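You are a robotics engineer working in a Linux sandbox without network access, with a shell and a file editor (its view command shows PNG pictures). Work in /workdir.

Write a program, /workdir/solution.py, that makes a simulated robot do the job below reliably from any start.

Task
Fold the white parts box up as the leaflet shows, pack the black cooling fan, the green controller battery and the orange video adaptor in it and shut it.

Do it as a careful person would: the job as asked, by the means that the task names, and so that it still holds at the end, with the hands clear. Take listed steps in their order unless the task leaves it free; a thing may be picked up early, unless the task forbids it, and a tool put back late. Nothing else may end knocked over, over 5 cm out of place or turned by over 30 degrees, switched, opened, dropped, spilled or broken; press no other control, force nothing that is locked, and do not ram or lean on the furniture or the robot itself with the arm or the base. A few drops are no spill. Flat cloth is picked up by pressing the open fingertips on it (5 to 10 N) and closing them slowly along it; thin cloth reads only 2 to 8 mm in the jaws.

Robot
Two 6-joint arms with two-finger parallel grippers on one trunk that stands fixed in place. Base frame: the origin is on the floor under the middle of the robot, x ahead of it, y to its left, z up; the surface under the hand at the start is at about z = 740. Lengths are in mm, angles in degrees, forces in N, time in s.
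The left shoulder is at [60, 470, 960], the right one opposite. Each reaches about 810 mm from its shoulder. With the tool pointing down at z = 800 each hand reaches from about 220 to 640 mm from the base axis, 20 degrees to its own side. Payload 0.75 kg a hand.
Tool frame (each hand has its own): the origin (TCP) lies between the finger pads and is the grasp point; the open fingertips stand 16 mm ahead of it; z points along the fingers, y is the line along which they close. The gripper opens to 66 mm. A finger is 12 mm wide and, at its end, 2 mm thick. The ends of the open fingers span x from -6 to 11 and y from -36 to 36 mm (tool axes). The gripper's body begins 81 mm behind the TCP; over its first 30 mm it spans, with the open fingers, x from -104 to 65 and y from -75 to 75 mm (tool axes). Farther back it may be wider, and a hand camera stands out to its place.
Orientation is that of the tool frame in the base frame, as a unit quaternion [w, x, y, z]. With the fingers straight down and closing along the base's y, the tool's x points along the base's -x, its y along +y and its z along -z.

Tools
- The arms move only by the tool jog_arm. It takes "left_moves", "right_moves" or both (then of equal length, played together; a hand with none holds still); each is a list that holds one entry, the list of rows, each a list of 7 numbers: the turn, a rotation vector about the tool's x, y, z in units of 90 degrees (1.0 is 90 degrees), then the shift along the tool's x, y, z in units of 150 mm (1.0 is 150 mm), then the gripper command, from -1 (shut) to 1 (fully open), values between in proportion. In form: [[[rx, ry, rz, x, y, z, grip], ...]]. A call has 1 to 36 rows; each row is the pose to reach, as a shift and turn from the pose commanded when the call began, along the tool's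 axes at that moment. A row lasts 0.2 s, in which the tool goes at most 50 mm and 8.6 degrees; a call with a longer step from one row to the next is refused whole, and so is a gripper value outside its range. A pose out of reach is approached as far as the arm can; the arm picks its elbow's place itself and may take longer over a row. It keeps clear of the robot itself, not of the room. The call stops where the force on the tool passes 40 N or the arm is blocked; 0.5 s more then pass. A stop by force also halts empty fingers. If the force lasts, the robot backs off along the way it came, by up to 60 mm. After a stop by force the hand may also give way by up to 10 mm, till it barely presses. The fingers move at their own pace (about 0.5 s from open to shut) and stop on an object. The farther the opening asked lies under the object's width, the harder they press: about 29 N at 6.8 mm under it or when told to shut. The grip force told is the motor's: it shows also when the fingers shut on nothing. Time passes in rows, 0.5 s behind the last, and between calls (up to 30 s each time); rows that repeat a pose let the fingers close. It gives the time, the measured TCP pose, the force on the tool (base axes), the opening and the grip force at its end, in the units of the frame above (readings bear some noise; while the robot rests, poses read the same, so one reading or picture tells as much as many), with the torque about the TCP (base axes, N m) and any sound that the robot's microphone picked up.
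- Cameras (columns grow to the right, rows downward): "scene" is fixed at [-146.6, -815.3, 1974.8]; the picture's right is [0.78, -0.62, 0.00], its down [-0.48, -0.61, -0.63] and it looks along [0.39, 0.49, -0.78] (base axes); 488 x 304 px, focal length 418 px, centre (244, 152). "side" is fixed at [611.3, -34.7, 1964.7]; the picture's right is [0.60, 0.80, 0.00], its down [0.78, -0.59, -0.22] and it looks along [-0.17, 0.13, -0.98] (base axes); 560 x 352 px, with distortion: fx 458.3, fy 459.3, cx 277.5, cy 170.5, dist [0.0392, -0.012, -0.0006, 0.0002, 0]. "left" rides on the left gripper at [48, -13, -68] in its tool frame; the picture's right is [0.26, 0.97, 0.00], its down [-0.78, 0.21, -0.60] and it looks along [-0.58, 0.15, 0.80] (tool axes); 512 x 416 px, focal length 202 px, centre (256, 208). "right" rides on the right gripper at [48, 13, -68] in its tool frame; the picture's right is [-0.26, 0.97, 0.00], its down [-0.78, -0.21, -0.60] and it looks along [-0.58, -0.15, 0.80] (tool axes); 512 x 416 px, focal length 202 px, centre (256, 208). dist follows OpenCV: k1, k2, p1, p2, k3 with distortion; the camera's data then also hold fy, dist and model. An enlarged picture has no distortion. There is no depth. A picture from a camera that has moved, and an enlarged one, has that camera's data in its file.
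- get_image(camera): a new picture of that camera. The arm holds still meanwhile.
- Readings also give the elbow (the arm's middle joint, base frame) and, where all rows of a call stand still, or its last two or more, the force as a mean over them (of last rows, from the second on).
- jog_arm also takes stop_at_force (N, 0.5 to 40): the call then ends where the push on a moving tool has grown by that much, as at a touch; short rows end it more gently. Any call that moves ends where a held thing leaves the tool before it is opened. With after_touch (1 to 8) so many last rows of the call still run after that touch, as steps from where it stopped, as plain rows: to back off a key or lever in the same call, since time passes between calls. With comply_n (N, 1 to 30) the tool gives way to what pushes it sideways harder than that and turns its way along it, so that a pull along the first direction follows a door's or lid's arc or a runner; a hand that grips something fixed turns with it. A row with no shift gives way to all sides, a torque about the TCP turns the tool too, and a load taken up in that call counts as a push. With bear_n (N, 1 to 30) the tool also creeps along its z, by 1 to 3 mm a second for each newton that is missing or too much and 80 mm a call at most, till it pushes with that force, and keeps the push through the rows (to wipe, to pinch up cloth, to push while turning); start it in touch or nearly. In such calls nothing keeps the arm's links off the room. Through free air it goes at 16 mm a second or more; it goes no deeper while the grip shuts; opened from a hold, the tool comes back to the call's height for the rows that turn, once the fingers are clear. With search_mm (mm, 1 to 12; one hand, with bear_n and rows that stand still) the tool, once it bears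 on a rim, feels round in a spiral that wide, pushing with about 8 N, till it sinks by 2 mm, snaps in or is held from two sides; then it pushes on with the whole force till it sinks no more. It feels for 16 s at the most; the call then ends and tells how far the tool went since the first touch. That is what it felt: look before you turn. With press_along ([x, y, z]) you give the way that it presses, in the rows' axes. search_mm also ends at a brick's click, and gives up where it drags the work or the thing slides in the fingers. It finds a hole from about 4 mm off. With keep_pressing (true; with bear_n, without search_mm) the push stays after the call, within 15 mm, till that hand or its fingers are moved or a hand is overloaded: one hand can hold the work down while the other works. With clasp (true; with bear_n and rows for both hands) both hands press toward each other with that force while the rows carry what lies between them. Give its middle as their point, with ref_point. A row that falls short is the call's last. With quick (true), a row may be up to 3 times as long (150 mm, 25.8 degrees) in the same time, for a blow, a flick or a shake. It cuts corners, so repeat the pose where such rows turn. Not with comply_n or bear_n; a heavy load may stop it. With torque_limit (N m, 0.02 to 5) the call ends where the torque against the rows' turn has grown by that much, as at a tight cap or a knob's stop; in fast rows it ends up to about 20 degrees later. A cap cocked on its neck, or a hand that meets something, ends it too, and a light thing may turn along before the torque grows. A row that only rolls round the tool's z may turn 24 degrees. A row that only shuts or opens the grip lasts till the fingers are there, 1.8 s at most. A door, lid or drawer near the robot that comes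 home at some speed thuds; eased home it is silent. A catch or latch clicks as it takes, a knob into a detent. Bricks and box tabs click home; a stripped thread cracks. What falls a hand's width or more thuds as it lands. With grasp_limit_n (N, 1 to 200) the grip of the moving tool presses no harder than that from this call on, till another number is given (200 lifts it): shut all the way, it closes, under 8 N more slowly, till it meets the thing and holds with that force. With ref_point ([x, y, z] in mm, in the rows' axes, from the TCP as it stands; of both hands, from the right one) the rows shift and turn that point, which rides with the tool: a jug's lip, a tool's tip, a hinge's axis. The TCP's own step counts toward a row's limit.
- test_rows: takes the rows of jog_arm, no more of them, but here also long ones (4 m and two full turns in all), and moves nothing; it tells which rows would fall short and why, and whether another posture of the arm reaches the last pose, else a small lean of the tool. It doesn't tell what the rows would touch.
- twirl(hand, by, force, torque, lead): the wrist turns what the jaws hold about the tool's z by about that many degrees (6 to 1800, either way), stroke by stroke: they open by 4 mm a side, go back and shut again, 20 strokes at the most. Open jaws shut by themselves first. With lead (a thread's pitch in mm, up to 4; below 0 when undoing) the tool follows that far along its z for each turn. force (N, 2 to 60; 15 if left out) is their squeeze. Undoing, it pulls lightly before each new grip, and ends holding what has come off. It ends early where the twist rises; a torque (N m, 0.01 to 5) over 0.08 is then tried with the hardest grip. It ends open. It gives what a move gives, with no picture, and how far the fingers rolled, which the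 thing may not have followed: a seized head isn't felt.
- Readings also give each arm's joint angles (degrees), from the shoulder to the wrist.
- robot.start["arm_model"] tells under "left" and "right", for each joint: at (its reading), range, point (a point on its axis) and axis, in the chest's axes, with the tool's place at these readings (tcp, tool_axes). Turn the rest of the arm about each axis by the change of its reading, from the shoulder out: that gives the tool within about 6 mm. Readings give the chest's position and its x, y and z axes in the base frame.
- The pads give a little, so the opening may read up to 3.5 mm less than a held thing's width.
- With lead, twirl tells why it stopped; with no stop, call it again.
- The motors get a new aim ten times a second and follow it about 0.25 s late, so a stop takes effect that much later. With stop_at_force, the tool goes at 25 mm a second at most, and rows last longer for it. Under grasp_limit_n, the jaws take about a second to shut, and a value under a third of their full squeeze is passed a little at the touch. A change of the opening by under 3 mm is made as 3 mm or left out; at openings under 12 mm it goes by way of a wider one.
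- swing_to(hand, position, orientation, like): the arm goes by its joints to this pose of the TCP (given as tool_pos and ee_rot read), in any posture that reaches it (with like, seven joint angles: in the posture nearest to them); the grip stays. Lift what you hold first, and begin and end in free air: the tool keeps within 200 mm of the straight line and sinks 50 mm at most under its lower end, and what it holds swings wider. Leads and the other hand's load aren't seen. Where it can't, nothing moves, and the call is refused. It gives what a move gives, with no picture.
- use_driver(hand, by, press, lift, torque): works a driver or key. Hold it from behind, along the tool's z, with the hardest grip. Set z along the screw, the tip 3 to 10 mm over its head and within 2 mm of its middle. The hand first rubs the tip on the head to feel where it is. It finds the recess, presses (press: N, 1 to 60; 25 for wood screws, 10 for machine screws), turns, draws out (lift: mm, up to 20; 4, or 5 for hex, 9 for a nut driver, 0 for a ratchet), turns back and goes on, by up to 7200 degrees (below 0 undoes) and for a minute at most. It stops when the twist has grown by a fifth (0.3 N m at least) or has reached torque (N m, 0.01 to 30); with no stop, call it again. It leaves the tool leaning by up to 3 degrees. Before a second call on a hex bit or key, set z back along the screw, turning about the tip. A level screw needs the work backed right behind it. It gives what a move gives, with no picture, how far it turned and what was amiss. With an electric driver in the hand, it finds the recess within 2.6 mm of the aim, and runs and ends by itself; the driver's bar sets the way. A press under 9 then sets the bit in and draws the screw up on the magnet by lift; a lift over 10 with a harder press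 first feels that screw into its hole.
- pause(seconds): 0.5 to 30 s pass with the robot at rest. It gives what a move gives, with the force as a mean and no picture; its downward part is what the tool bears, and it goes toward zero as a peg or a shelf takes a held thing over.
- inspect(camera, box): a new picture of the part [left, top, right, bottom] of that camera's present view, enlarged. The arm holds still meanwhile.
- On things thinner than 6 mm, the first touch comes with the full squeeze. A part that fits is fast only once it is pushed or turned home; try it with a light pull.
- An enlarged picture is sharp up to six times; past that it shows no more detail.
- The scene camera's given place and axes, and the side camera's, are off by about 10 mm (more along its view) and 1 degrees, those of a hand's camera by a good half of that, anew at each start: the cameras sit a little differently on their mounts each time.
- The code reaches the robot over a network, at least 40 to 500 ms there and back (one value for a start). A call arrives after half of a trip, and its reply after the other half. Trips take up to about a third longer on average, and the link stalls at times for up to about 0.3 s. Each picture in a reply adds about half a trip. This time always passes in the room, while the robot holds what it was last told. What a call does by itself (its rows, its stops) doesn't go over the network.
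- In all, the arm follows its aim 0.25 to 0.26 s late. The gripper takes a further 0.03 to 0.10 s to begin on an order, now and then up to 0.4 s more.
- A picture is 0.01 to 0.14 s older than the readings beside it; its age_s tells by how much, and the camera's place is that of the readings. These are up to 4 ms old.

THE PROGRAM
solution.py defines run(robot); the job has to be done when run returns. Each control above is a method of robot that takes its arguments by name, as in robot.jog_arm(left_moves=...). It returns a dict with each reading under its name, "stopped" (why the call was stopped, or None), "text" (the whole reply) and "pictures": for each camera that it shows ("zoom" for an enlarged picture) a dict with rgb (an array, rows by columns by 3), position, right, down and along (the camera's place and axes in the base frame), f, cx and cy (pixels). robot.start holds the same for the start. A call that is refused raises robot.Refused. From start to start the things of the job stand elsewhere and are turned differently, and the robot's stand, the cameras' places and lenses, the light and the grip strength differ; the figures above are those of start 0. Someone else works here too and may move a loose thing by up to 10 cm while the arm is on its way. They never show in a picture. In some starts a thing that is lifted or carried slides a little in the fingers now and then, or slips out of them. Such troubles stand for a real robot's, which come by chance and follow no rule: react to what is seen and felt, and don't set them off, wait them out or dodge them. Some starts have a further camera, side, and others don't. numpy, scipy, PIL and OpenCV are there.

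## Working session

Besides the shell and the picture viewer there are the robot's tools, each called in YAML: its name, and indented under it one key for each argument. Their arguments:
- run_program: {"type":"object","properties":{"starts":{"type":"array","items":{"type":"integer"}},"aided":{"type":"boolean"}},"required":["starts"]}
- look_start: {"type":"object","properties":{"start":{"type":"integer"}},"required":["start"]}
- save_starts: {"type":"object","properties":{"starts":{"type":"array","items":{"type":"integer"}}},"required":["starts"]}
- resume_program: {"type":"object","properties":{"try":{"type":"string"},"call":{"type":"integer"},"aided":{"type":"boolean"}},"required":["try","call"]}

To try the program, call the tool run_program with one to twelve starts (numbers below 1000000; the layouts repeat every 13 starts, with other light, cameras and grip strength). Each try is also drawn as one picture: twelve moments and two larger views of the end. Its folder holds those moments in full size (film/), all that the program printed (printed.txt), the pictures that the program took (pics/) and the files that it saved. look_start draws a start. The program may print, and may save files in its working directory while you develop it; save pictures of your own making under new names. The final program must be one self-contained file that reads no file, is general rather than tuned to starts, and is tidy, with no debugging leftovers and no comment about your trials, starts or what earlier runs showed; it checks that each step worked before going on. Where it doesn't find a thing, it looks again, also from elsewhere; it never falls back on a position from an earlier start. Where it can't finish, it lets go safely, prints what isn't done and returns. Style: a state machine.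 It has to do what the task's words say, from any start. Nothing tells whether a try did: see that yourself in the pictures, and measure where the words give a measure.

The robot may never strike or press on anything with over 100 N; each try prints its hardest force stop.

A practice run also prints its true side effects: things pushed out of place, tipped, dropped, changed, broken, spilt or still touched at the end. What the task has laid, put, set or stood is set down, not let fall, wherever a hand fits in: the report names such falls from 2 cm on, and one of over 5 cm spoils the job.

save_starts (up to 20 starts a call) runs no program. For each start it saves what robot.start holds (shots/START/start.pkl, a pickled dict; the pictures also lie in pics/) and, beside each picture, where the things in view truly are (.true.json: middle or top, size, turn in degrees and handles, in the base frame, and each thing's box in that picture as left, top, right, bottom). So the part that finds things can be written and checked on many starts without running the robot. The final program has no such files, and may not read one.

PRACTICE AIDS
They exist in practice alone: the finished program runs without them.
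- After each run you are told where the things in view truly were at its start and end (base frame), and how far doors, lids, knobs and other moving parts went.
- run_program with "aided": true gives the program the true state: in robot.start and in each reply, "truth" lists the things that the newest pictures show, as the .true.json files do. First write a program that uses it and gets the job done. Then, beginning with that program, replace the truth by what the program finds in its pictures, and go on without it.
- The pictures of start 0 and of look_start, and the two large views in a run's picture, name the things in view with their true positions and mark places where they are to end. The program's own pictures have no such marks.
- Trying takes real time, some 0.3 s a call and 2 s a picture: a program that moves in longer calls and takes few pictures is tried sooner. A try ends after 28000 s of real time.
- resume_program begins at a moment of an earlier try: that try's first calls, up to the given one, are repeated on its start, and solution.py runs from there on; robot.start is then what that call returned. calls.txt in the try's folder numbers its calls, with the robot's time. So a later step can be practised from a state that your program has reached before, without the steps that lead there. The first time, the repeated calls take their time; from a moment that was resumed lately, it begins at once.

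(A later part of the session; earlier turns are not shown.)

```bash
cd /workdir; ls -la . dev tmp runs | head -120; cat dev/lib.py
```

```text
.:
total 48
drwxr-xr-x  9 agent agent 4096 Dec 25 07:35 .
drwxr-xr-x 22 root  root  4096 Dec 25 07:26 ..
drwxr-xr-x  2 agent agent 4096 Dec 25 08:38 __pycache__
drwxr-xr-x  2 agent agent 4096 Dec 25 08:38 dev
drwxr-xr-x  2 agent agent 4096 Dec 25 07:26 pics
drwxr-xr-x 28 agent agent 4096 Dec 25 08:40 runs
drwxr-xr-x 15 agent agent 4096 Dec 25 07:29 shots
-rw-r--r--  1 agent agent 9383 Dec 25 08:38 solution.py
drwxr-xr-x  3 agent agent 4096 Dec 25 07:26 start0
drwxr-xr-x  2 agent agent 4096 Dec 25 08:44 tmp

dev:
total 76
drwxr-xr-x 2 agent agent 4096 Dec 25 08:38 .
drwxr-xr-x 9 agent agent 4096 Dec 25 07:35 ..
-rw-r--r-- 1 agent agent  775 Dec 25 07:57 body.py
-rw-r--r-- 1 agent agent 3141 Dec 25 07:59 dry.py
-rw-r--r-- 1 agent agent  831 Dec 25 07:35 e1.py
-rw-r--r-- 1 agent agent 1519 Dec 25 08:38 e10.py
-rw-r--r-- 1 agent agent  882 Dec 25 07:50 e2.py
-rw-r--r-- 1 agent agent 1346 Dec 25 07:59 e3.py
-rw-r--r-- 1 agent agent 1139 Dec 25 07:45 e4.py
-rw-r--r-- 1 agent agent 1538 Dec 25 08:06 e5.py
-rw-r--r-- 1 agent agent 1444 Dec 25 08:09 e6.py
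-rw-r--r-- 1 agent agent 1502 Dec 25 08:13 e7.py
-rw-r--r-- 1 agent agent 1383 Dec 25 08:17 e8.py
-rw-r--r-- 1 agent agent 2407 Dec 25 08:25 e9.py
-rw-r--r-- 1 agent agent 1198 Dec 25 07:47 kin.py
-rw-r--r-- 1 agent agent 7089 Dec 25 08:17 lib.py
-rwxr-xr-x 1 agent agent   83 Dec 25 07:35 mk.sh
-rw-r--r-- 1 agent agent 1973 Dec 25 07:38 model.py

runs:
total 112
drwxr-xr-x 28 agent agent 4096 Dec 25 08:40 .
drwxr-xr-x  9 agent agent 4096 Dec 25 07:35 ..
drwxr-xr-x  4 agent agent 4096 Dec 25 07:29 002_start0
drwxr-xr-x  4 agent agent 4096 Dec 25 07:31 003_start7
drwxr-xr-x  4 agent agent 4096 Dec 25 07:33 004_start1
drwxr-xr-x  4 agent agent 4096 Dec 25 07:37 005_start1
drwxr-xr-x  4 agent agent 4096 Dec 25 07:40 006_start1
drwxr-xr-x  4 agent agent 4096 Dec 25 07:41 007_start1
drwxr-xr-x  4 agent agent 4096 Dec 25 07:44 008_start1
drwxr-xr-x  4 agent agent 4096 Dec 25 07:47 009_start1
drwxr-xr-x  4 agent agent 4096 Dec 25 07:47 009_start6
drwxr-xr-x  4 agent agent 4096 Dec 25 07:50 010_start1
drwxr-xr-x  4 agent agent 4096 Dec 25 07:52 011_start1
drwxr-xr-x  4 agent agent 4096 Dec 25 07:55 012_start1
drwxr-xr-x  4 agent agent 4096 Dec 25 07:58 013_start1
drwxr-xr-x  4 agent agent 4096 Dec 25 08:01 014_start1
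drwxr-xr-x  4 agent agent 4096 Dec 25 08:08 015_start1
drwxr-xr-x  4 agent agent 4096 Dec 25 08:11 016_start1
drwxr-xr-x  4 agent agent 4096 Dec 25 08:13 017_start1
drwxr-xr-x  4 agent agent 4096 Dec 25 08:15 018_start1
drwxr-xr-x  4 agent agent 4096 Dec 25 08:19 019_start1
drwxr-xr-x  4 agent agent 4096 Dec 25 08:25 020_start1
drwxr-xr-x  4 agent agent 4096 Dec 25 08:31 021_start1
drwxr-xr-x  4 agent agent 4096 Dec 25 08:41 022_start0
drwxr-xr-x  4 agent agent 4096 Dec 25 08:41 022_start1
drwxr-xr-x  4 agent agent 4096 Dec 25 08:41 022_start2
drwxr-xr-x  4 agent agent 4096 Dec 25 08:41 022_start3
drwxr-xr-x  4 agent agent 4096 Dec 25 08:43 022_start6

tmp:
total 14564
drwxr-xr-x 2 agent agent    4096 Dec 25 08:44 .
drwxr-xr-x 9 agent agent    4096 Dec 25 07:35 ..
-rw-r--r-- 1 agent agent    1118 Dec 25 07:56 bd.py
-rw-r--r-- 1 agent agent     684 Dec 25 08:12 c.py
-rw-r--r-- 1 agent agent    1787 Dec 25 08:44 cal.py
-rw-r--r-- 1 agent agent     481 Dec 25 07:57 chk.py
-rw-r--r-- 1 agent agent  796450 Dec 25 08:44 f0.png
-rw-r--r-- 1 agent agent  725521 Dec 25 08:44 f1.png
-rw-r--r-- 1 agent agent  740754 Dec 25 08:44 f10.png
-rw-r--r-- 1 agent agent  763190 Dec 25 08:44 f11.png
-rw-r--r-- 1 agent agent  802303 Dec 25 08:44 f2.png
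-rw-r--r-- 1 agent agent  800270 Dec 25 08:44 f3.png
-rw-r--r-- 1 agent agent  754730 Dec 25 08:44 f4.png
-rw-r--r-- 1 agent agent  772823 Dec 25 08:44 f5.png
-rw-r--r-- 1 agent agent  776375 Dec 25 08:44 f6.png
-rw-r--r-- 1 agent agent  716179 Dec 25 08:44 f7.png
-rw-r--r-- 1 agent agent  711858 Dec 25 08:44 f8.png
-rw-r--r-- 1 agent agent  766531 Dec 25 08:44 f9.png
-rw-r--r-- 1 agent agent     981 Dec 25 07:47 fr.py
-rw-r--r-- 1 agent agent    1229 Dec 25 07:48 fr2.py
-rw-r--r-- 1 agent agent     753 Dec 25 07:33 geo.py
-rw-r--r-- 1 agent agent     862 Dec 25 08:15 k.py
-rwxr-xr-x 1 agent agent     268 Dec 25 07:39 last.sh
-rw-r--r-- 1 agent agent   21222 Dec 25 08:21 log.txt
-rw-r--r-- 1 agent agent  458998 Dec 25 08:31 m.png
-rw-r--r-- 1 agent agent     575 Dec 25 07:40 mont.py
-rw-r--r-- 1 agent agent 2959270 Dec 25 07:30 ov.png
-rw-r--r-- 1 agent agent     982 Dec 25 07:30 ov.py
-rw-r--r-- 1 agent agent    3025 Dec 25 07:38 pnp.py
-rw-r--r-- 1 agent agent 1292061 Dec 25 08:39 rec.pkl
-rw-r--r-- 1 agent agent     887 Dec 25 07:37 rect.py
-rw-r--r-- 1 agent agent  867206 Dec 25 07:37 rect0.png
-rw-r--r-- 1 agent agent   85714 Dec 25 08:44 survey.pkl
-rw-r--r-- 1 agent agent    1302 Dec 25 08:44 survey.py
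import numpy as np, cv2, time, pickle
from scipy.spatial.transform import Rotation as Rot
np.set_printoptions(precision=1,suppress=True,linewidth=200)
def unit(v):
    v=np.asarray(v,float); return v/np.linalg.norm(v)
def rot(axis,deg): return Rot.from_rotvec(unit(axis)*np.radians(deg)).as_matrix()
def rotvec(R): return np.degrees(Rot.from_matrix(R).as_rotvec())
def from_rotvec(v): return Rot.from_rotvec(np.radians(v)).as_matrix()
def from_quat(q): return Rot.from_quat([q[1],q[2],q[3],q[0]]).as_matrix()
def to_quat(R):
    q=Rot.from_matrix(R).as_quat(); return [float(q[3]),float(q[0]),float(q[1]),float(q[2])]
X,Y,Z=np.eye(3)
def frame(z,y):
    z=unit(z); y=unit(np.asarray(y,float)-z*np.dot(y,z)); return np.column_stack([np.cross(y,z),y,z])
TIP=np.array([0,0,16.])
def rodrigues(k,a):
    K=np.array([[0,-k[2],k[1]],[k[2],0,-k[0]],[-k[1],k[0],0]]); return np.eye(3)+np.sin(a)*K+(1-np.cos(a))*(K@K)
class Chain:
    J=[0,1,3,4,5,6]
    def __init__(s,m,chest):
        s.at=np.array(m['at'])[s.J]; s.lim=np.array(m['range'])[s.J]; s.pt=np.array(m['point'])[s.J]+chest
        s.ax=np.array([unit(m['axis'][j]) for j in s.J]); s.tcp=np.array(m['tcp'])+chest
        U,_,V=np.linalg.svd(np.array(m['tool_axes']).T); s.R=U@V
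    def fk(s,q,jac=False):
        R=np.eye(3); t=np.zeros(3); P=[];A=[]
        for c,k,a in zip(s.pt,s.ax,np.radians(q-s.at)):
            P.append(R@c+t); A.append(R@k); Q=rodrigues(k,a); t=t+R@(c-Q@c); R=R@Q
        p=R@s.tcp+t
        if not jac: return p,R@s.R
        P,A=np.array(P),np.array(A)
        return p,R@s.R,np.vstack([np.cross(A,p-P).T*np.pi/180,A.T]),P
    def ik(s,p,R,q):
        q=np.array(q,float)
        for _ in range(40):
            p1,R1,J,_=s.fk(q,True); e=np.r_[p-p1,rotvec(R@R1.T)]
            if np.abs(e).max()<.01: break
            w=np.array([1,1,1,3,3,3.]); Jw=J*w[:,None]
            d=np.linalg.solve(Jw.T@Jw+1e-3*np.eye(6),Jw.T@(e*w)); q+=d*min(1,15/np.abs(d).max())
        return q,np.abs(e).max()

FRICTION=np.array([.12,.6,.47,.25,.25,.2])
STIFF=np.array([65,265,255,85,150,30.])
class Arm:
    def __init__(s,name,start):
        s.name=name; s.chain=Chain(start['arm_model'][name],np.array(start['chest position'])); s.read(start)
        s.cp,s.cR=s.p.copy(),s.R.copy(); s.g=float(np.clip(s.open,0,66))
        s.gp,s.gR,s.gq=s.p.copy(),s.R.copy(),s.q.copy(); s.side=np.zeros(6); s.trim=np.zeros(6); s.push=np.zeros(3)
    def read(s,r):
        n=s.name; s.p=np.array(r[n+'_tool_pos']); s.R=from_quat(r[n+'_ee_rot']); s.F=np.array(r.get(n+'_mean force',r[n+'_force']))
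        s.open=r[n+'_opening']; s.gf=r[n+'_grasp_force']; s.q=s.chain.ik(s.p,s.R,np.array(r[n+'_joint angles'])[Chain.J])[0]
    def at(s,ref=TIP): return s.p+s.R@ref
    def goal(s,ref=TIP): return s.gp+s.gR@ref
    def aim(s,p,R,push,relax=False):
        q,miss=s.chain.ik(p,R,s.gq)
        if miss>1: print('unreachable',s.name,p,miss)
        s.side=np.zeros(6) if relax else np.clip(s.side+(q-s.gq)/.08,-1,1)
        s.gp,s.gR,s.gq,s.push=p,R,q,push
        _,_,J,_=s.chain.fk(q,True); lever=J[:3]*180/np.pi/1000
        sag=np.array([0,.25-1.4*lever[2,1],.45,0,0,0])
        lever+=np.cross(J[3:].T,R@TIP/1000).T
        return s.chain.fk(q-sag+FRICTION*s.side+s.trim+np.degrees(lever.T@push/STIFF))
    def line(s,keys,speed=150,turn=38,ref=TIP):
        """keys: dicts p,R,g,F (,n) of the ref point"""
        R0,g0,F0=s.gR,s.g,s.push; p0=s.goal(ref); out=[]
        for key in keys:
            p=np.asarray(key.get('p',p0),float); R=key.get('R',R0); g=key.get('g',g0); F=np.asarray(key.get('F',F0),float)
            w=rotvec(R0.T@R); n=key.get('n') or int(max(1,np.ceil(max(np.linalg.norm(p-p0)/speed,np.linalg.norm(w)/turn)/0.2-1e-6)))
            for k in range(1,n+1):
                Rk=R0@from_rotvec(w*k/n); out.append((p0+(p-p0)*k/n-Rk@ref,Rk,g0+(g-g0)*k/n,F0+(F-F0)*k/n))
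            p0,R0,g0,F0=p,R,g,F
        return out
class Rig:
    def __init__(s,robot):
        s.robot=robot; s.L=Arm('left',robot.start); s.R=Arm('right',robot.start); s.arms=[s.L,s.R]; s.truth={}
        s.read(robot.start)
    def read(s,r):
        s.last=r
        for t in r.get('truth',[]): s.truth[t['name'].replace('white parts box ','')]=t
        s.seen=[t['name'].replace('white parts box ','') for t in r.get('truth',[])]
        if 'left_tool_pos' in r:
            s.t=r['time_s']
            for a in s.arms: a.read(r)
        return r
    def play(s,paths,relax=False,**o):
        n=max(len(v) for v in paths.values()); cmds={}
        for a,v in paths.items():
            v=v+[v[-1]]*(n-len(v)+relax)
            cmds[a]=[(*a.aim(p,R,F),g) for p,R,g,F in v]
            if relax: p,R,g,F=v[-1]; cmds[a].append((*a.aim(p,R,F,True),g))
        for i in range(0,len(cmds[a]),36):
            kw={a.name+'_moves':[[[*map(float,rotvec(a.cR.T@R)/90),*map(float,a.cR.T@(p-a.cp)/150),float(np.clip(g/33-1,-1,1))] for p,R,g in v[i:i+36]]] for a,v in cmds.items()}
            r=s.read(s.robot.jog_arm(**kw,**o))
            for a,v in cmds.items():
                a.cp,a.cR,a.g=v[i:i+36][-1]
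                if r['stopped']: a.cp,a.cR=a.p.copy(),a.R.copy(); a.gp,a.gR,a.gq,a.push=a.p.copy(),a.R.copy(),a.q.copy(),np.zeros(3)
            odd=[l for l in r['text'].split('\n') if not l.startswith(('left_','right_','chest','time_s','left joints','right joints','stops so far'))]
            if odd: open('log.txt','a').write('   !! '+' | '.join(odd)[:400]+'\n')
            if r['stopped']: break
        return r
    def swing(s,a,p,R,ref=TIP):
        cp,cR=a.aim(np.asarray(p,float)-R@ref,R,np.zeros(3))
        s.read(s.robot.swing_to(hand=a.name,position=list(map(float,cp)),orientation=to_quat(cR))); a.cp,a.cR=cp,cR
    def go(s,a,p=None,R=None,g=None,F=None,n=None,speed=150,turn=34,ref=TIP,**o):
        key={k:v for k,v in dict(p=p,R=R,g=g,F=F,n=n).items() if v is not None}
        return s.play({a:a.line([key],speed,turn,ref)},**o)
    def path(s,a,keys,speed=150,turn=34,ref=TIP,**o):
        return s.play({a:a.line(keys,speed,turn,ref)},**o)
    def settle(s,a,tol=.15,n=2,mask=(1,1,1,1,1,1)):
        for _ in range(n):
            e=(a.gq-a.q)*mask
            if np.abs(e).max()<tol: break
            a.trim=a.trim+e; s.go(a,n=1)
    def pic(s,cam): 
        r=s.read(s.robot.get_image(camera=cam)); return r['pictures'][cam]
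    def zoom(s,cam,box):
        r=s.read(s.robot.inspect(camera=cam,box=[int(b) for b in box])); return r['pictures']['zoom']
    def angles(s): return {k:t['now'] for k,t in s.truth.items() if 'now' in t and abs(t['now'])>0.5 and k in s.seen}
    def log(s,tag,a=None):
        b=s.truth.get('white parts box',{})
        m=f"{s.t:.0f}s {tag}: box {b.get('centre')} {b.get('yaw')} t{b.get('tilt')} {s.angles()}"
        if a: m+=f" | {a.name[0]} tip {a.at()} err {a.at()-a.goal()} rot {rotvec(a.R@a.gR.T)} F {a.F} op {a.open} gf {a.gf}"
        if s.last.get('stopped'): m+=' STOP '+s.last['stopped'][:90]
        LOG.append(m); open('log.txt','a').write(m+'\n')
    def boxframe(s):
        b=s.truth['white parts box']; return np.array([*b['centre'][:2],740.]),rot(Z,b['yaw'])
LOG=[]
```

```bash
cd /workdir; cat dev/model.py dev/body.py dev/dry.py dev/mk.sh dev/e9.py
```

```text
CARD=2.8
def mirror(pts): return [(-u,v) for u,v in pts][::-1]
def sym(pts): return pts+mirror(pts)
SIDE=[(86.5,-73.2),(131,-73.2),(131,73.2),(86.5,73.2)]
FEAR=[(89,-73.2),(89,-131.3),(119,-131.3),(129,-113),(129,-73.2)]
BEAR=[(129,73.2),(129,106.5),(118,125.6),(89,125.6),(89,73.2)]
WING=[(81.7,129),(91,133.5),(100,142),(110,155),(118.8,169),(118.8,244),(81.7,257.3)]
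# name: parent, point on the crease, axis, outline (flat, anticlockwise)
PANELS={
 'floor':(None,(0,0),(1,0),sym([(86.5,-76.6),(86.5,76.6)])),
 'side+':('floor',(86.5,0),(0,-1),SIDE),'side-':('floor',(-86.5,0),(0,1),mirror(SIDE)),
 'fear+':('side+',(0,-73.2),(-1,0),FEAR),'fear-':('side-',(0,-73.2),(-1,0),mirror(FEAR)),
 'bear+':('side+',(0,73.2),(1,0),BEAR),'bear-':('side-',(0,73.2),(1,0),mirror(BEAR)),
 'front':('floor',(0,-76.6),(-1,0),sym([(86.5,-121.7),(86.5,-76.6)])),
 'top':('front',(0,-121.7),(-1,0),sym([(83.5,-128.4),(83.5,-121.7)])),
 'inner':('top',(0,-128.4),(-1,0),sym([(31,-171),(31.5,-174),(64,-174),(64.5,-171),(80.4,-171),(83.5,-128.4)])),
 'back':('floor',(0,76.6),(1,0),sym([(86,76.6),(86,121.7)])),
 'lid':('back',(0,121.7),(1,0),sym([(81.7,121.7),(81.7,264.8)])),
 'wing+':('lid',(81.7,0),(0,-1),WING),'wing-':('lid',(-81.7,0),(0,1),mirror(WING)),
 'flap':('lid',(0,264.8),(1,0),sym([(77,264.8),(65.5,301.3)])),
}
SLOTS=[[(s*29.7,-72.5),(s*66.5,-72.5),(s*66.5,-67.5),(s*29.7,-67.5)][::-s] for s in(1,-1)]
def panel_frames(ang):
    T={}
    for n,(par,pt,ax,_) in PANELS.items():
        if par is None: T[n]=(np.eye(3),np.zeros(3)); continue
        R=rot([*ax,0],ang.get(n,0.)); c=np.array([*pt,CARD/2]); Rp,tp=T[par]
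        T[n]=(Rp@R,Rp@(c-R@c)+tp)
    return T
TRUE_NAME={'side+':'right side','side-':'left side','fear+':'right front ear','fear-':'left front ear','bear+':'right back ear','bear-':'left back ear','front':'front wall','top':'wall top','inner':'inner wall','back':'back wall','lid':'lid','wing+':'right lid wing','wing-':'left lid wing','flap':'lid flap'}
def hand_spheres(name,opening):
    s=-1 if name=='left' else 1; out=[]
    for k in(-1,1):
        for z,r in((12,4),(0,6),(-14,8),(-30,11),(-50,14),(-70,15)):
            out+=[(x,k*(opening/2+r*.8),z,r) for x in(0,-r)]
    out+=[(x,y,-103,22) for x in(-12,8) for y in(-55,-28,0,28,55)]
    out+=[(-50,0,-120,20),(-80,0,-108,28),(53,13*s,-75,16),(35,8*s,-98,10),(0,0,-140,30),(0,0,-175,30)]
    return np.array(out,float)
def arm_spheres(a,q,opening):
    p,R,_,P=a.chain.fk(q,True); H=hand_spheres(a.name,opening)
    links=[(*(P[i]+(P[j]-P[i])*t),r) for i,j,r in((1,2,38),(2,4,33)) for t in np.linspace(0,1,9)]
    return np.vstack([np.c_[H[:,:3]@R.T+p,H[:,3]],links])
def gap(A,B): return (np.linalg.norm(A[:,None,:3]-B[None,:,:3],axis=2)-A[:,None,3]-B[None,:,3]).min()
"""dry run of solution.py against a kinematic stand-in: joint limits and clearances"""
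import sys,os,json,glob,pickle,numpy as np
os.chdir('/workdir'); ns={}; exec(open('dev/lib.py').read()+open('dev/body.py').read(),ns)
Arm,rotvec,from_rotvec,to_quat,from_quat,arm_spheres,gap,Chain=[ns[k] for k in'Arm rotvec from_rotvec to_quat from_quat arm_spheres gap Chain'.split()]
class Fake:
    class Refused(Exception): pass
    def __init__(s,n):
        s.start=pickle.load(open(f'shots/{n}/start.pkl','rb')); T={}
        for f in glob.glob(f'shots/{n}/pics/*.true.json'):
            for t in json.load(open(f))['things']: T[t['name']]=t
        s.start['truth']=list(T.values()); s.A={h:Arm(h,s.start) for h in('left','right')}; s.t=0; s.n=0
    def reply(s):
        r=dict(s.start); r['time_s']=round(s.t,1); r['text']=''; r['pictures']={**s.start['pictures'],'zoom':s.start['pictures']['scene']}
        for h,a in s.A.items():
            p,R=a.chain.fk(a.q+[0,.8,.45,0,0,0]); r[h+'_tool_pos']=list(p); r[h+'_ee_rot']=to_quat(R); r[h+'_opening']=a.g; r[h+'_joint angles']=list(np.insert(a.q,2,0))
        return r
    def check(s,W):
        S={h:arm_spheres(a,a.q+[0,.8,.45,0,0,0],a.g) for h,a in s.A.items()}
        def w(k,v):
            if k not in W or v<W[k]: W[k]=round(float(v),1)
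        d=gap(*S.values())
        if d<20: w('arms',d)
        for h,a in s.A.items():
            m=np.minimum(a.q-a.chain.lim[:,0],a.chain.lim[:,1]-a.q)
            if m.min()<2: w(f'{h} joint{m.argmin()}',m.min())
            P=S[h]; b=P[24:]; d=(b[:,2]-b[:,3]).min()-740
            if d<15: w(h+' table',d)
            P=P[:-18]; d=(np.hypot(np.maximum(P[:,0]-180,0),np.maximum(P[:,2]-835,0))-P[:,3]).min()
            if d<15: w(h+' stand',d)
    def jog_arm(s,**k):
        s.n+=1; W={}; rows={h:k[h+'_moves'][0] for h in s.A if h+'_moves' in k}; base={h:(a.cp,a.cR) for h,a in s.A.items()}
        for i in range(len(next(iter(rows.values())))):
            for h,v in rows.items():
                a=s.A[h]; p0,R0=base[h]; r=np.array(v[i]); p=p0+R0@r[3:6]*150; R=R0@from_rotvec(r[:3]*90); m=3 if k.get('quick') else 1
                if np.linalg.norm(p-a.cp)>50*m or np.linalg.norm(rotvec(R@a.cR.T))>8.6*m: W['step']=i
                a.cp,a.cR,a.g=p,R,(r[6]+1)*33; a.q,e=a.chain.ik(p,R,a.q)
                if e>1: W[h+' reach']=round(e)
            s.check(W); s.t+=.2
        s.t+=.7
        if W: print('call',s.n,W,'after',(sys.modules['sol'].LOG or [''])[-1][:40])
        return s.reply()
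    def swing_to(s,hand,position,orientation,like=None):
        s.n+=1; a=s.A[hand]; a.cp,a.cR=np.array(position),from_quat(orientation); a.q,e=a.chain.ik(a.cp,a.cR,a.q if like is None else np.array(like)[Chain.J]); W={}; s.check(W); s.t+=2
        if W or e>1: print('swing',s.n,W,e)
        return s.reply()
    def __getattr__(s,name):
        def f(**k): s.n+=1; return s.reply()
        return f
import types
m=types.ModuleType('sol'); sys.modules['sol']=m; exec(open('solution.py').read(),m.__dict__)
for n in sys.argv[1:]:
    f=Fake(int(n)); os.chdir('tmp'); m.run(f); os.chdir('..'); print('start',n,'calls',f.n,'time %.0f'%f.t)
#!/bin/bash
cd /workdir; cat "$@" > solution.py; python3 -m py_compile solution.py
def run(robot):
    g=Rig(robot); L,R=g.L,g.R
    g.swing(R,(330,-300,1000),frame(-Z,Y)); g.swing(L,(340,90,900),frame(-Z,X))
    o,B=g.boxframe(); P=o+B@np.array([0,50,3.]); D=frame(-Z,X)
    g.go(L,P+Z*25,D,g=0); g.path(L,[dict(p=P),dict(F=-6*Z,n=2),dict(p=P+[35,270,0]),dict(F=[0,0,0],n=1),dict(p=P+[35,270,40])],speed=70); g.log('dragged',L)
    g.pic('scene')
    def scoop(edge,inward,r,S,N,top):
        o,B=g.boxframe(); E=o+B@np.array([*edge,0.]); U=B@np.array([*inward,0.]); s=1
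        D=frame(-Z,U); ax=np.cross(Z,U)
        A=lambda:np.array([0,s*L.open/2,16]); Bf=lambda:np.array([0,-s*L.open/2,16])
        st=lambda:'A %s B %s'%tuple(np.round([U@(L.at(f())-E),L.at(f())[2]-740],1) for f in(A,Bf))
        g.go(L,E+U*30+25*Z,rot(ax,-2.2)@D,g=66,F=[0,0,0])
        g.path(L,[dict(p=E+U*30+2*Z),dict(F=-N*Z,n=3)],speed=40); g.log('--- land '+st(),L)
        for i in range(3):
            h=L.at(Bf())[2]-L.at(A())[2]+2.8
            if abs(h-.3)<.25: break
            g.go(L,R=rot(ax,-(h-.3)/66*57.3)@L.gR,n=2); g.log('level '+st(),L)
        g.go(L,g=0,n=1,grasp_limit_n=S); g.log('close '+st(),L)
        pa=L.at(A()); pa[2]=743
        g.go(L,pa+Z*1.5,R=rot(ax,top)@D,ref=A(),turn=20); g.log(f'turn {top} '+st(),L)
        g.path(L,[dict(F=-3*Z,n=2),dict(g=L.open+7,n=1),dict(n=2)]); g.log('let go '+st(),L)
        g.path(L,[dict(F=[0,0,0],p=L.goal()+Z*40)]); g.log('up',L)
        g.read(robot.pause(seconds=5)); g.log('later')
    scoop((-131,0),(1,0),44.5,9,15,38)
    for goal,hold in((125,0),(125,5),(125,10),(125,20),(125,30),(140,10)):
        o,B=g.boxframe(); U=B[:,0]; C=o+B@np.array([-86.5,0,1.4]); now=g.truth['left side']['now']
        t=lambda a:-U*np.cos(np.radians(a))+Z*np.sin(np.radians(a))
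        Rt=lambda a:frame(-t(a),t(a+90))
        a0=max(now,42); P=C+t(now)*24
        g.go(L,P+t(a0)*45,Rt(a0),g=24,grasp_limit_n=200); g.go(L,P,speed=80); g.path(L,[dict(g=0,n=1),dict(n=3)]); g.log('pinch',L)
        g.path(L,[dict(p=C+t(a)*24,R=Rt(a)) for a in np.linspace(a0,goal,2+int(abs(goal-a0)//7))]); g.log(f'fold {goal}',L)
        if hold: g.read(robot.pause(seconds=hold))
        back=max(now,60); g.path(L,[dict(p=C+t(a)*24,R=Rt(a)) for a in np.linspace(goal,back+8,2+int(abs(goal-back)//7))]+[dict(g=30,n=4),dict(n=2),dict(p=C+t(back+8)*70)]); g.log(f'free after {hold}',L)
    g.read(robot.pause(seconds=30)); g.log('much later'); g.pic('left'); g.pic('scene')
```

```bash
cd /workdir; cat tmp/pnp.py tmp/survey.py tmp/cal.py tmp/last.sh tmp/mont.py dev/e10.py; ls shots/0 shots/0/pics runs/021_start1 runs/021_start1/film; cat shots/0/pics/*scene.true.json | head -c 5000
```

```text
import sys; sys.path.insert(0,'dev')
from lib import *
exec(open('dev/model.py').read())
from scipy.ndimage import map_coordinates
from scipy.optimize import least_squares
def inside(poly,q):
    return cv2.pointPolygonTest(np.array(poly,'f4'),(float(q[0]),float(q[1])),False)>0
def samples(step=4):
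    out=[]
    polys=[p[3] for p in PANELS.values()]
    for k,poly in enumerate(polys+SLOTS):
        for a,b in zip(poly,poly[1:]+poly[:1]):
            a,b=np.array(a,float),np.array(b,float); L=np.linalg.norm(b-a); t=(b-a)/L; n=np.array([t[1],-t[0]])
            m=int(L//step)
            for i in range(m):
                q=a+t*L*(i+.5)/m
                if k<len(polys) and any(inside(p,q+n*.5) for p in polys): continue
                out.append([*q,*n])
    return np.array(out)
SM=samples()
def fit(pic,C,Rc,show=None):
    g=cv2.GaussianBlur(pic['rgb'].astype('f4').mean(2),(0,0),.7)
    dark=cv2.dilate((g<60).astype('u1'),np.ones((3,3)))
    dark=cv2.dilate(cv2.morphologyEx((g<70).astype('u1'),cv2.MORPH_OPEN,np.ones((7,7))),np.ones((7,7)))
    P=np.c_[SM[:,:2],np.full(len(SM),CARD)]; N=np.c_[SM[:,2:],np.zeros(len(SM))]; Tn=np.cross(Z,N)
    def pr(P,C,Rc):
        d=(P-C)@Rc; return d[:,:2]/d[:,2:]*pic['f']+[pic['cx']-.5,pic['cy']-.5]
    for rng in (20,20,12,8,5,3,2,2):
        q=pr(P,C,Rc); t=pr(P+Tn*.5,C,Rc)-q; t/=np.linalg.norm(t,axis=1)[:,None]; n=np.c_[t[:,1],-t[:,0]]
        n*=np.sign(((pr(P+N*.5,C,Rc)-q)*n).sum(1))[:,None]
        ok=(q[:,0]>3)&(q[:,0]<g.shape[1]-4)&(q[:,1]>3)&(q[:,1]<g.shape[0]-4)&((P-C)@Rc[:,2]>20)
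        s=np.arange(-rng-1,rng+1.01,.25); pts=q[:,None]+n[:,None]*s[None,:,None]
        v=map_coordinates(g,[pts[...,1],pts[...,0]],order=1,mode='nearest'); dk=map_coordinates(dark,[pts[...,1],pts[...,0]],order=0,mode='nearest')
        gr=(v[:,:-4]-v[:,4:])*(1-dk[:,2:-2]); j=gr.argmax(1); ok&=(gr.max(1)>6)&(j>0)&(j<gr.shape[1]-1)
        tgt=q+n*s[2:-2][j][:,None]
        f=lambda x:((pr(P[ok],C+x[:3],from_rotvec(x[3:])@Rc)-tgt[ok])*n[ok]).sum(1)
        r=least_squares(f,np.zeros(6),loss='cauchy',f_scale=max(.4,rng/4)); C=C+r.x[:3]; Rc=from_rotvec(r.x[3:])@Rc
    if show:
        im=cv2.resize(pic['rgb'],None,fx=2,fy=2)
        for p in (pr(P,C,Rc)[ok]+.5)*2: cv2.circle(im,(int(p[0]),int(p[1])),1,(255,0,0),-1)
        cv2.imwrite(show,im[...,::-1])
    return C,Rc,ok.sum(),np.median(np.abs(r.fun))
if __name__=='__main__':
    rec,z=pickle.load(open(sys.argv[1],'rb'))
    for i,r in enumerate(rec):
        b=r['truth']['white parts box']; o=np.array([*b['centre'][:2],740.]); B=rot(Z,b['yaw'])
        p=r['pic']; Rc=np.column_stack([p['right'],p['down'],p['along']]); U,_,V=np.linalg.svd(Rc); Rc=U@V
        C,R2,n,e=fit(p,B.T@(p['position']-o),B.T@Rc,f'tmp/f{i}.png')
        C=o+B@C; R2=B@R2; dR=R2@Rc.T
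        tip=r['p']+r['R']@TIP; tip2=C+dR@(tip-p['position'])
        print(i,n,round(e,2),'cam',C-p['position'],'rot',rotvec(dR),'tip',tip2-tip,'| tool axes rot',r['R'].T@rotvec(dR),'tip',r['R'].T@(tip2-tip),r['q'], r['R'].T@(p['position']-r['p']))
import sys; sys.path.insert(0,'tmp')
from pnp import *
def truebox(T):
    P=[];Q=[]
    for n,(par,pt,ax,poly) in PANELS.items():
        t=T.get(TRUE_NAME.get(n,'white parts box'))
        if t is None: continue
        poly=np.array(poly); P.append((poly.min(0)+poly.max(0))/2); Q.append(t['centre'][:2])
    P,Q=np.array(P),np.array(Q); a,b=P-P.mean(0),Q-Q.mean(0); yaw=np.degrees(np.arctan2((a[:,0]*b[:,1]-a[:,1]*b[:,0]).sum(),(a*b).sum()))
    B=rot(Z,yaw); o=Q.mean(0)-B[:2,:2]@P.mean(0); return np.array([*o,740.]),B
out={}
for s in sys.argv[2:]:
    rec=pickle.load(open(f'runs/{sys.argv[1]}_start{s}/rec.pkl','rb')); o,B=truebox(rec[-1]['truth']); print('start',s,o,rotvec(B)); out[s]=[]
    for i,r in enumerate(rec):
        p=r['pic']; Rc=np.column_stack([p['right'],p['down'],p['along']]); U,_,V=np.linalg.svd(Rc); Rc=U@V
        C,R2,n,e=fit(p,B.T@(p['position']-o),B.T@Rc,f'tmp/f{i%12}.png' if s==sys.argv[-1] else None)
        C=o+B@C; R2=B@R2; dR=R2@Rc.T
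        print(r['arm'][0],i,n,round(e,2),'cam',C-p['position'],'rot',rotvec(dR),'| tool',r['R'].T@(C-p['position']),r['R'].T@rotvec(dR),p['f'],p['cx'])
        out[s].append(dict(arm=r['arm'],q=r['q'],qc=r['qc'],p=r['p'],R=r['R'],C0=np.array(p['position']),R0=Rc,C=C,Rc=R2,n=n,e=e))
pickle.dump(out,open('tmp/survey.pkl','wb'))
import sys; sys.path.insert(0,'dev')
from lib import *
from scipy.optimize import least_squares
np.set_printoptions(precision=2)
out=pickle.load(open('tmp/survey.pkl','rb'))
def grav(ch,q):
    p,R,J,P=ch.fk(q,True); A=J[3:].T
    # masses: upper arm, forearm, wrist, hand
    pts=[(1,(P[1]+P[2])/2,.8),(2,(P[2]+P[3])/2,.33),(3,(P[3]+P[4])/2,.42),(4,P[5],.12),(5,p+R@[-10,0,-110],.8)]
    t=np.zeros(6)
    for k,c,m in pts:
        for j in range(k+1): t[j]+=A[j]@np.cross((c-P[j])/1000,[0,0,-9.81*m])
    return t
for mode in('off','off+flex','off+flex+gain','off+flex+base'):
  print(mode)
  for s,rec in out.items():
    st=pickle.load(open(f'shots/{s}/start.pkl','rb'))
    for name in('left','right'):
        ch=Arm(name,st).chain; rs=[r for r in rec if r['arm']==name and r['e']<.28 and r['n']>140]
        for r in rs: r['g']=grav(ch,r['q'])
        def res(x):
            o=[]
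            for r in rs:
                q=r['q']+x[:6]
                if 'flex' in mode: q=q+x[12:18]*r['g']
                if 'gain' in mode: q=q+x[18:24]*r['q']/100
                p,R=ch.fk(q); p0,R0=ch.fk(r['q'])
                if 'base' in mode: p=from_rotvec(x[21:24])@(p-ch.pt[1])+ch.pt[1]+x[18:21]; R=from_rotvec(x[21:24])@R
                C=p+R@(R0.T@(r['C0']-p0)+x[6:9]); Rc=R@from_rotvec(x[9:12])@R0.T@r['R0']
                o.append(np.r_[C-r['C'],rotvec(Rc@r['Rc'].T)*3])
            return np.array(o)
        f=lambda x:np.r_[res(x).ravel(),x*.02]
        x=least_squares(f,np.zeros(24),loss='soft_l1').x; e=res(x)
        print(s,name[0],len(rs),'rms %.2f mm %.2f deg'%(np.sqrt((e[:,:3]**2).sum(1).mean()),np.sqrt((e[:,3:]**2).sum(1).mean())/3),'off',x[:6],'cam',x[6:12],'flex' if 'flex' in mode else '',x[13:18] if 'flex' in mode else '', x[18:] if mode.count('+')>1 else '')
#!/bin/bash
# last.sh [cols] [n]  : log + montage of the newest run
cd /workdir; d=$(ls -d runs/* | tail -1); echo $d; cat $d/log.txt; tail -${3:-5} $d/printed.txt | cut -c1-300
python3 tmp/mont.py tmp/m.png ${1:-3} $(ls $d/pics/*.png | grep -v /000_ | tail -${2:-9})
import sys,os
from PIL import Image, ImageDraw
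out=sys.argv[1]; cols=int(sys.argv[2]); fs=sys.argv[3:]
ims=[Image.open(f).convert('RGB') for f in fs]
w=int(os.environ.get('W',380))
ims=[i.resize((w,int(i.height*w/i.width)),Image.LANCZOS) for i in ims]
rows=[ims[i:i+cols] for i in range(0,len(ims),cols)]
M=Image.new('RGB',(w*cols,sum(max(i.height for i in r) for r in rows))); y=0;k=0
for r in rows:
    for j,i in enumerate(r):
        ImageDraw.Draw(i).text((3,3),fs[k].split('/')[-1][:-4],fill='red'); M.paste(i,(w*j,y)); k+=1
    y+=max(i.height for i in r)
M.save(out)
def clear(a,q,opening,low=40):
    P=arm_spheres(a,q,opening); m=np.minimum(q-a.chain.lim[:,0],a.chain.lim[:,1]-q).min()
    H=P[:-18]
    return m>4 and (P[:,2]-P[:,3]).min()>740+low and (np.hypot(np.maximum(H[:,0]-180,0),np.maximum(H[:,2]-835,0))-H[:,3]).min()>25 and (P[:,0]+P[:,3]).max()<620
def run(robot):
    g=Rig(robot); rec=[]; rng=np.random.default_rng(1)
    o,B=g.boxframe(); T=o+B[:,1]*60
    g.swing(g.R,(300,-400,1000),frame(-Z,Y))
    for a,s in((g.L,-1),(g.R,1)):
        n=0
        for _ in range(20000):
            z=unit([*rng.uniform(-.8,.8,2),-1]); R=frame(z,rot(Z,rng.uniform(0,360))@X); h=rng.uniform(60,170)
            look=R@[-.58,-.15*s,.8]
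            if look[2]>-.55: continue
            c=T+[*rng.uniform(-90,90,2),0]+look/look[2]*(h+70); p=c-R@[48,13*s,-68]
            q,e=a.chain.ik(p,R,a.gq*[1,1,1,0,1,0])
            if e>.1 or abs(q[3])>80 or q[4]<8 or abs(q[5])>150 or not clear(a,q,66): continue
            if a is g.R and n==0: pass
            g.read(robot.swing_to(hand=a.name,position=list(map(float,p)),orientation=to_quat(R),like=list(map(float,np.insert(q,2,0))))); a.cp,a.cR=p,R; a.gp,a.gR,a.gq=p,R,q; a.trim*=0
            if n in(3,4,5): robot.jog_arm(**{a.name+'_moves':[[[0,0,0,0,0,0,[0,-1,1][n-3]]]]})
            pic=g.pic(a.name); rec.append(dict(arm=a.name,pic=pic,p=a.p,R=a.R,q=a.q,qc=q,open=a.open,truth=dict(g.truth))); n+=1
            if n==12: break
        if a is g.L: g.swing(g.L,(250,480,1050),frame(-Z,Y))
    pickle.dump(rec,open('rec.pkl','wb'))
runs/021_start1:
calls.txt
film
film.png
log.txt
pics
printed.txt
solution.py

runs/021_start1/film:
00_0s.png
01_12s.png
02_21s.png
03_40s.png
04_51s.png
05_64s.png
06_77s.png
07_93s.png
08_120s.png
09_171s.png
10_220s.png
11_221s.png

shots/0:
pics
start.pkl

shots/0/pics:
000_left.json
000_left.png
000_left.true.json
000_right.json
000_right.png
000_right.true.json
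000_scene.json
000_scene.png
000_scene.true.json
000_side.json
000_side.png
000_side.true.json
{"time_s": 0.0, "things": [{"name": "white parts box", "centre": [420.0, 224.0, 741.0], "size": [173.0, 153.0, 3.0], "yaw": 10.0, "tilt": 0, "foot_top_z": [740.0, 743.0], "box": [171, 98, 229, 140]}, {"name": "black cooling fan", "centre": [400.0, -43.0, 748.0], "size": [50.0, 50.0, 16.0], "yaw": 25.0, "tilt": 0, "foot_top_z": [740.0, 756.0], "box": [228, 153, 245, 169]}, {"name": "white parts box inside", "top": [420.0, 226.0, 743.0], "size": [146.0, 116.0], "yaw": 10.0}, {"name": "green controller battery", "centre": [548.0, 32.0, 748.0], "size": [54.0, 34.0, 16.0], "yaw": -80.0, "tilt": 0, "foot_top_z": [740.0, 756.0], "box": [247, 124, 263, 137]}, {"name": "orange video adaptor", "centre": [495.0, -71.0, 748.0], "size": [61.0, 32.0, 16.0], "yaw": 175.0, "tilt": 0, "foot_top_z": [740.0, 756.0], "box": [253, 146, 270, 159]}, {"name": "white parts box left side", "centre": [312.0, 206.0, 741.0], "moves": "turns", "axis": [-0.17, 0.99, 0.0], "pivot": [335.0, 210.0, 741.0], "now": 0.0, "shut_open": [90.0, 0.0], "box": [164, 121, 197, 146]}, {"name": "white parts box left back ear", "centre": [296.0, 303.0, 741.0], "handles": [[302.0, 323.0, 741.0]], "moves": "turns", "axis": [0.99, 0.17, 0.0], "pivot": [299.0, 278.0, 741.0], "now": 0.0, "shut_open": [90.0, 0.0], "box": [157, 115, 171, 127]}, {"name": "white parts box back wall", "centre": [403.0, 322.0, 741.0], "moves": "turns", "axis": [0.99, 0.17, 0.0], "pivot": [407.0, 300.0, 741.0], "now": -0.0, "shut_open": [90.0, 0.0], "box": [164, 93, 202, 120]}, {"name": "white parts box left front ear", "centre": [330.0, 106.0, 741.0], "handles": [[342.0, 85.0, 741.0]], "moves": "turns", "axis": [-0.99, -0.17, 0.0], "pivot": [324.0, 134.0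, 741.0], "now": -0.0, "shut_open": [90.0, 0.0], "box": [189, 140, 207, 153]}, {"name": "white parts box front wall", "centre": [437.0, 126.0, 741.0], "moves": "turns", "axis": [-0.99, -0.17, 0.0], "pivot": [433.0, 149.0, 741.0], "now": -0.0, "shut_open": [90.0, 0.0], "box": [198, 116, 238, 146]}, {"name": "white parts box wall top", "centre": [441.0, 101.0, 741.0], "moves": "turns", "axis": [-0.99, -0.17, 0.0], "pivot": [440.0, 104.0, 741.0], "now": -0.0, "shut_open": [90.0, 0.0], "box": [207, 122, 238, 146]}, {"name": "white parts box inner wall", "centre": [445.0, 76.0, 741.0], "handles": [[448.0, 62.0, 741.0]], "moves": "turns", "axis": [-0.99, -0.17, 0.0], "pivot": [441.0, 98.0, 741.0], "now": 0.0, "shut_open": [90.0, 0.0], "box": [208, 123, 245, 152]}, {"name": "white parts box right side", "centre": [528.0, 242.0, 741.0], "moves": "turns", "axis": [0.17, -0.99, 0.0], "pivot": [505.0, 239.0, 741.0], "now": 0.0, "shut_open": [90.0, 0.0], "box": [203, 93, 236, 115]}, {"name": "white parts box left lid wing", "centre": [289.0, 401.0, 741.0], "handles": [[276.0, 409.0, 741.0]], "moves": "turns", "axis": [-0.17, 0.99, 0.0], "pivot": [307.0, 401.0, 741.0], "now": 0.0, "shut_open": [90.0, 0.0], "box": [139, 99, 164, 115]}, {"name": "white parts box lid", "centre": [387.0, 415.0, 741.0], "moves": "turns", "axis": [0.99, 0.17, 0.0], "pivot": [400.0, 344.0, 741.0], "now": 0.0, "shut_open": [90.0, 0.0], "box": [143, 78, 194, 114]}, {"name": "white parts box right back ear", "centre": [511.0, 340.0, 741.0], "handles": [[503.0, 358.0, 741.0]], "moves": "turns", "axis": [0.99, 0.17, 0.0], "pivot": [516.0, 315.0, 741.0], "now": 0.0, "shut_open": [90.0, 0.0], "box": [195, 89, 210, 98]}]}
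```

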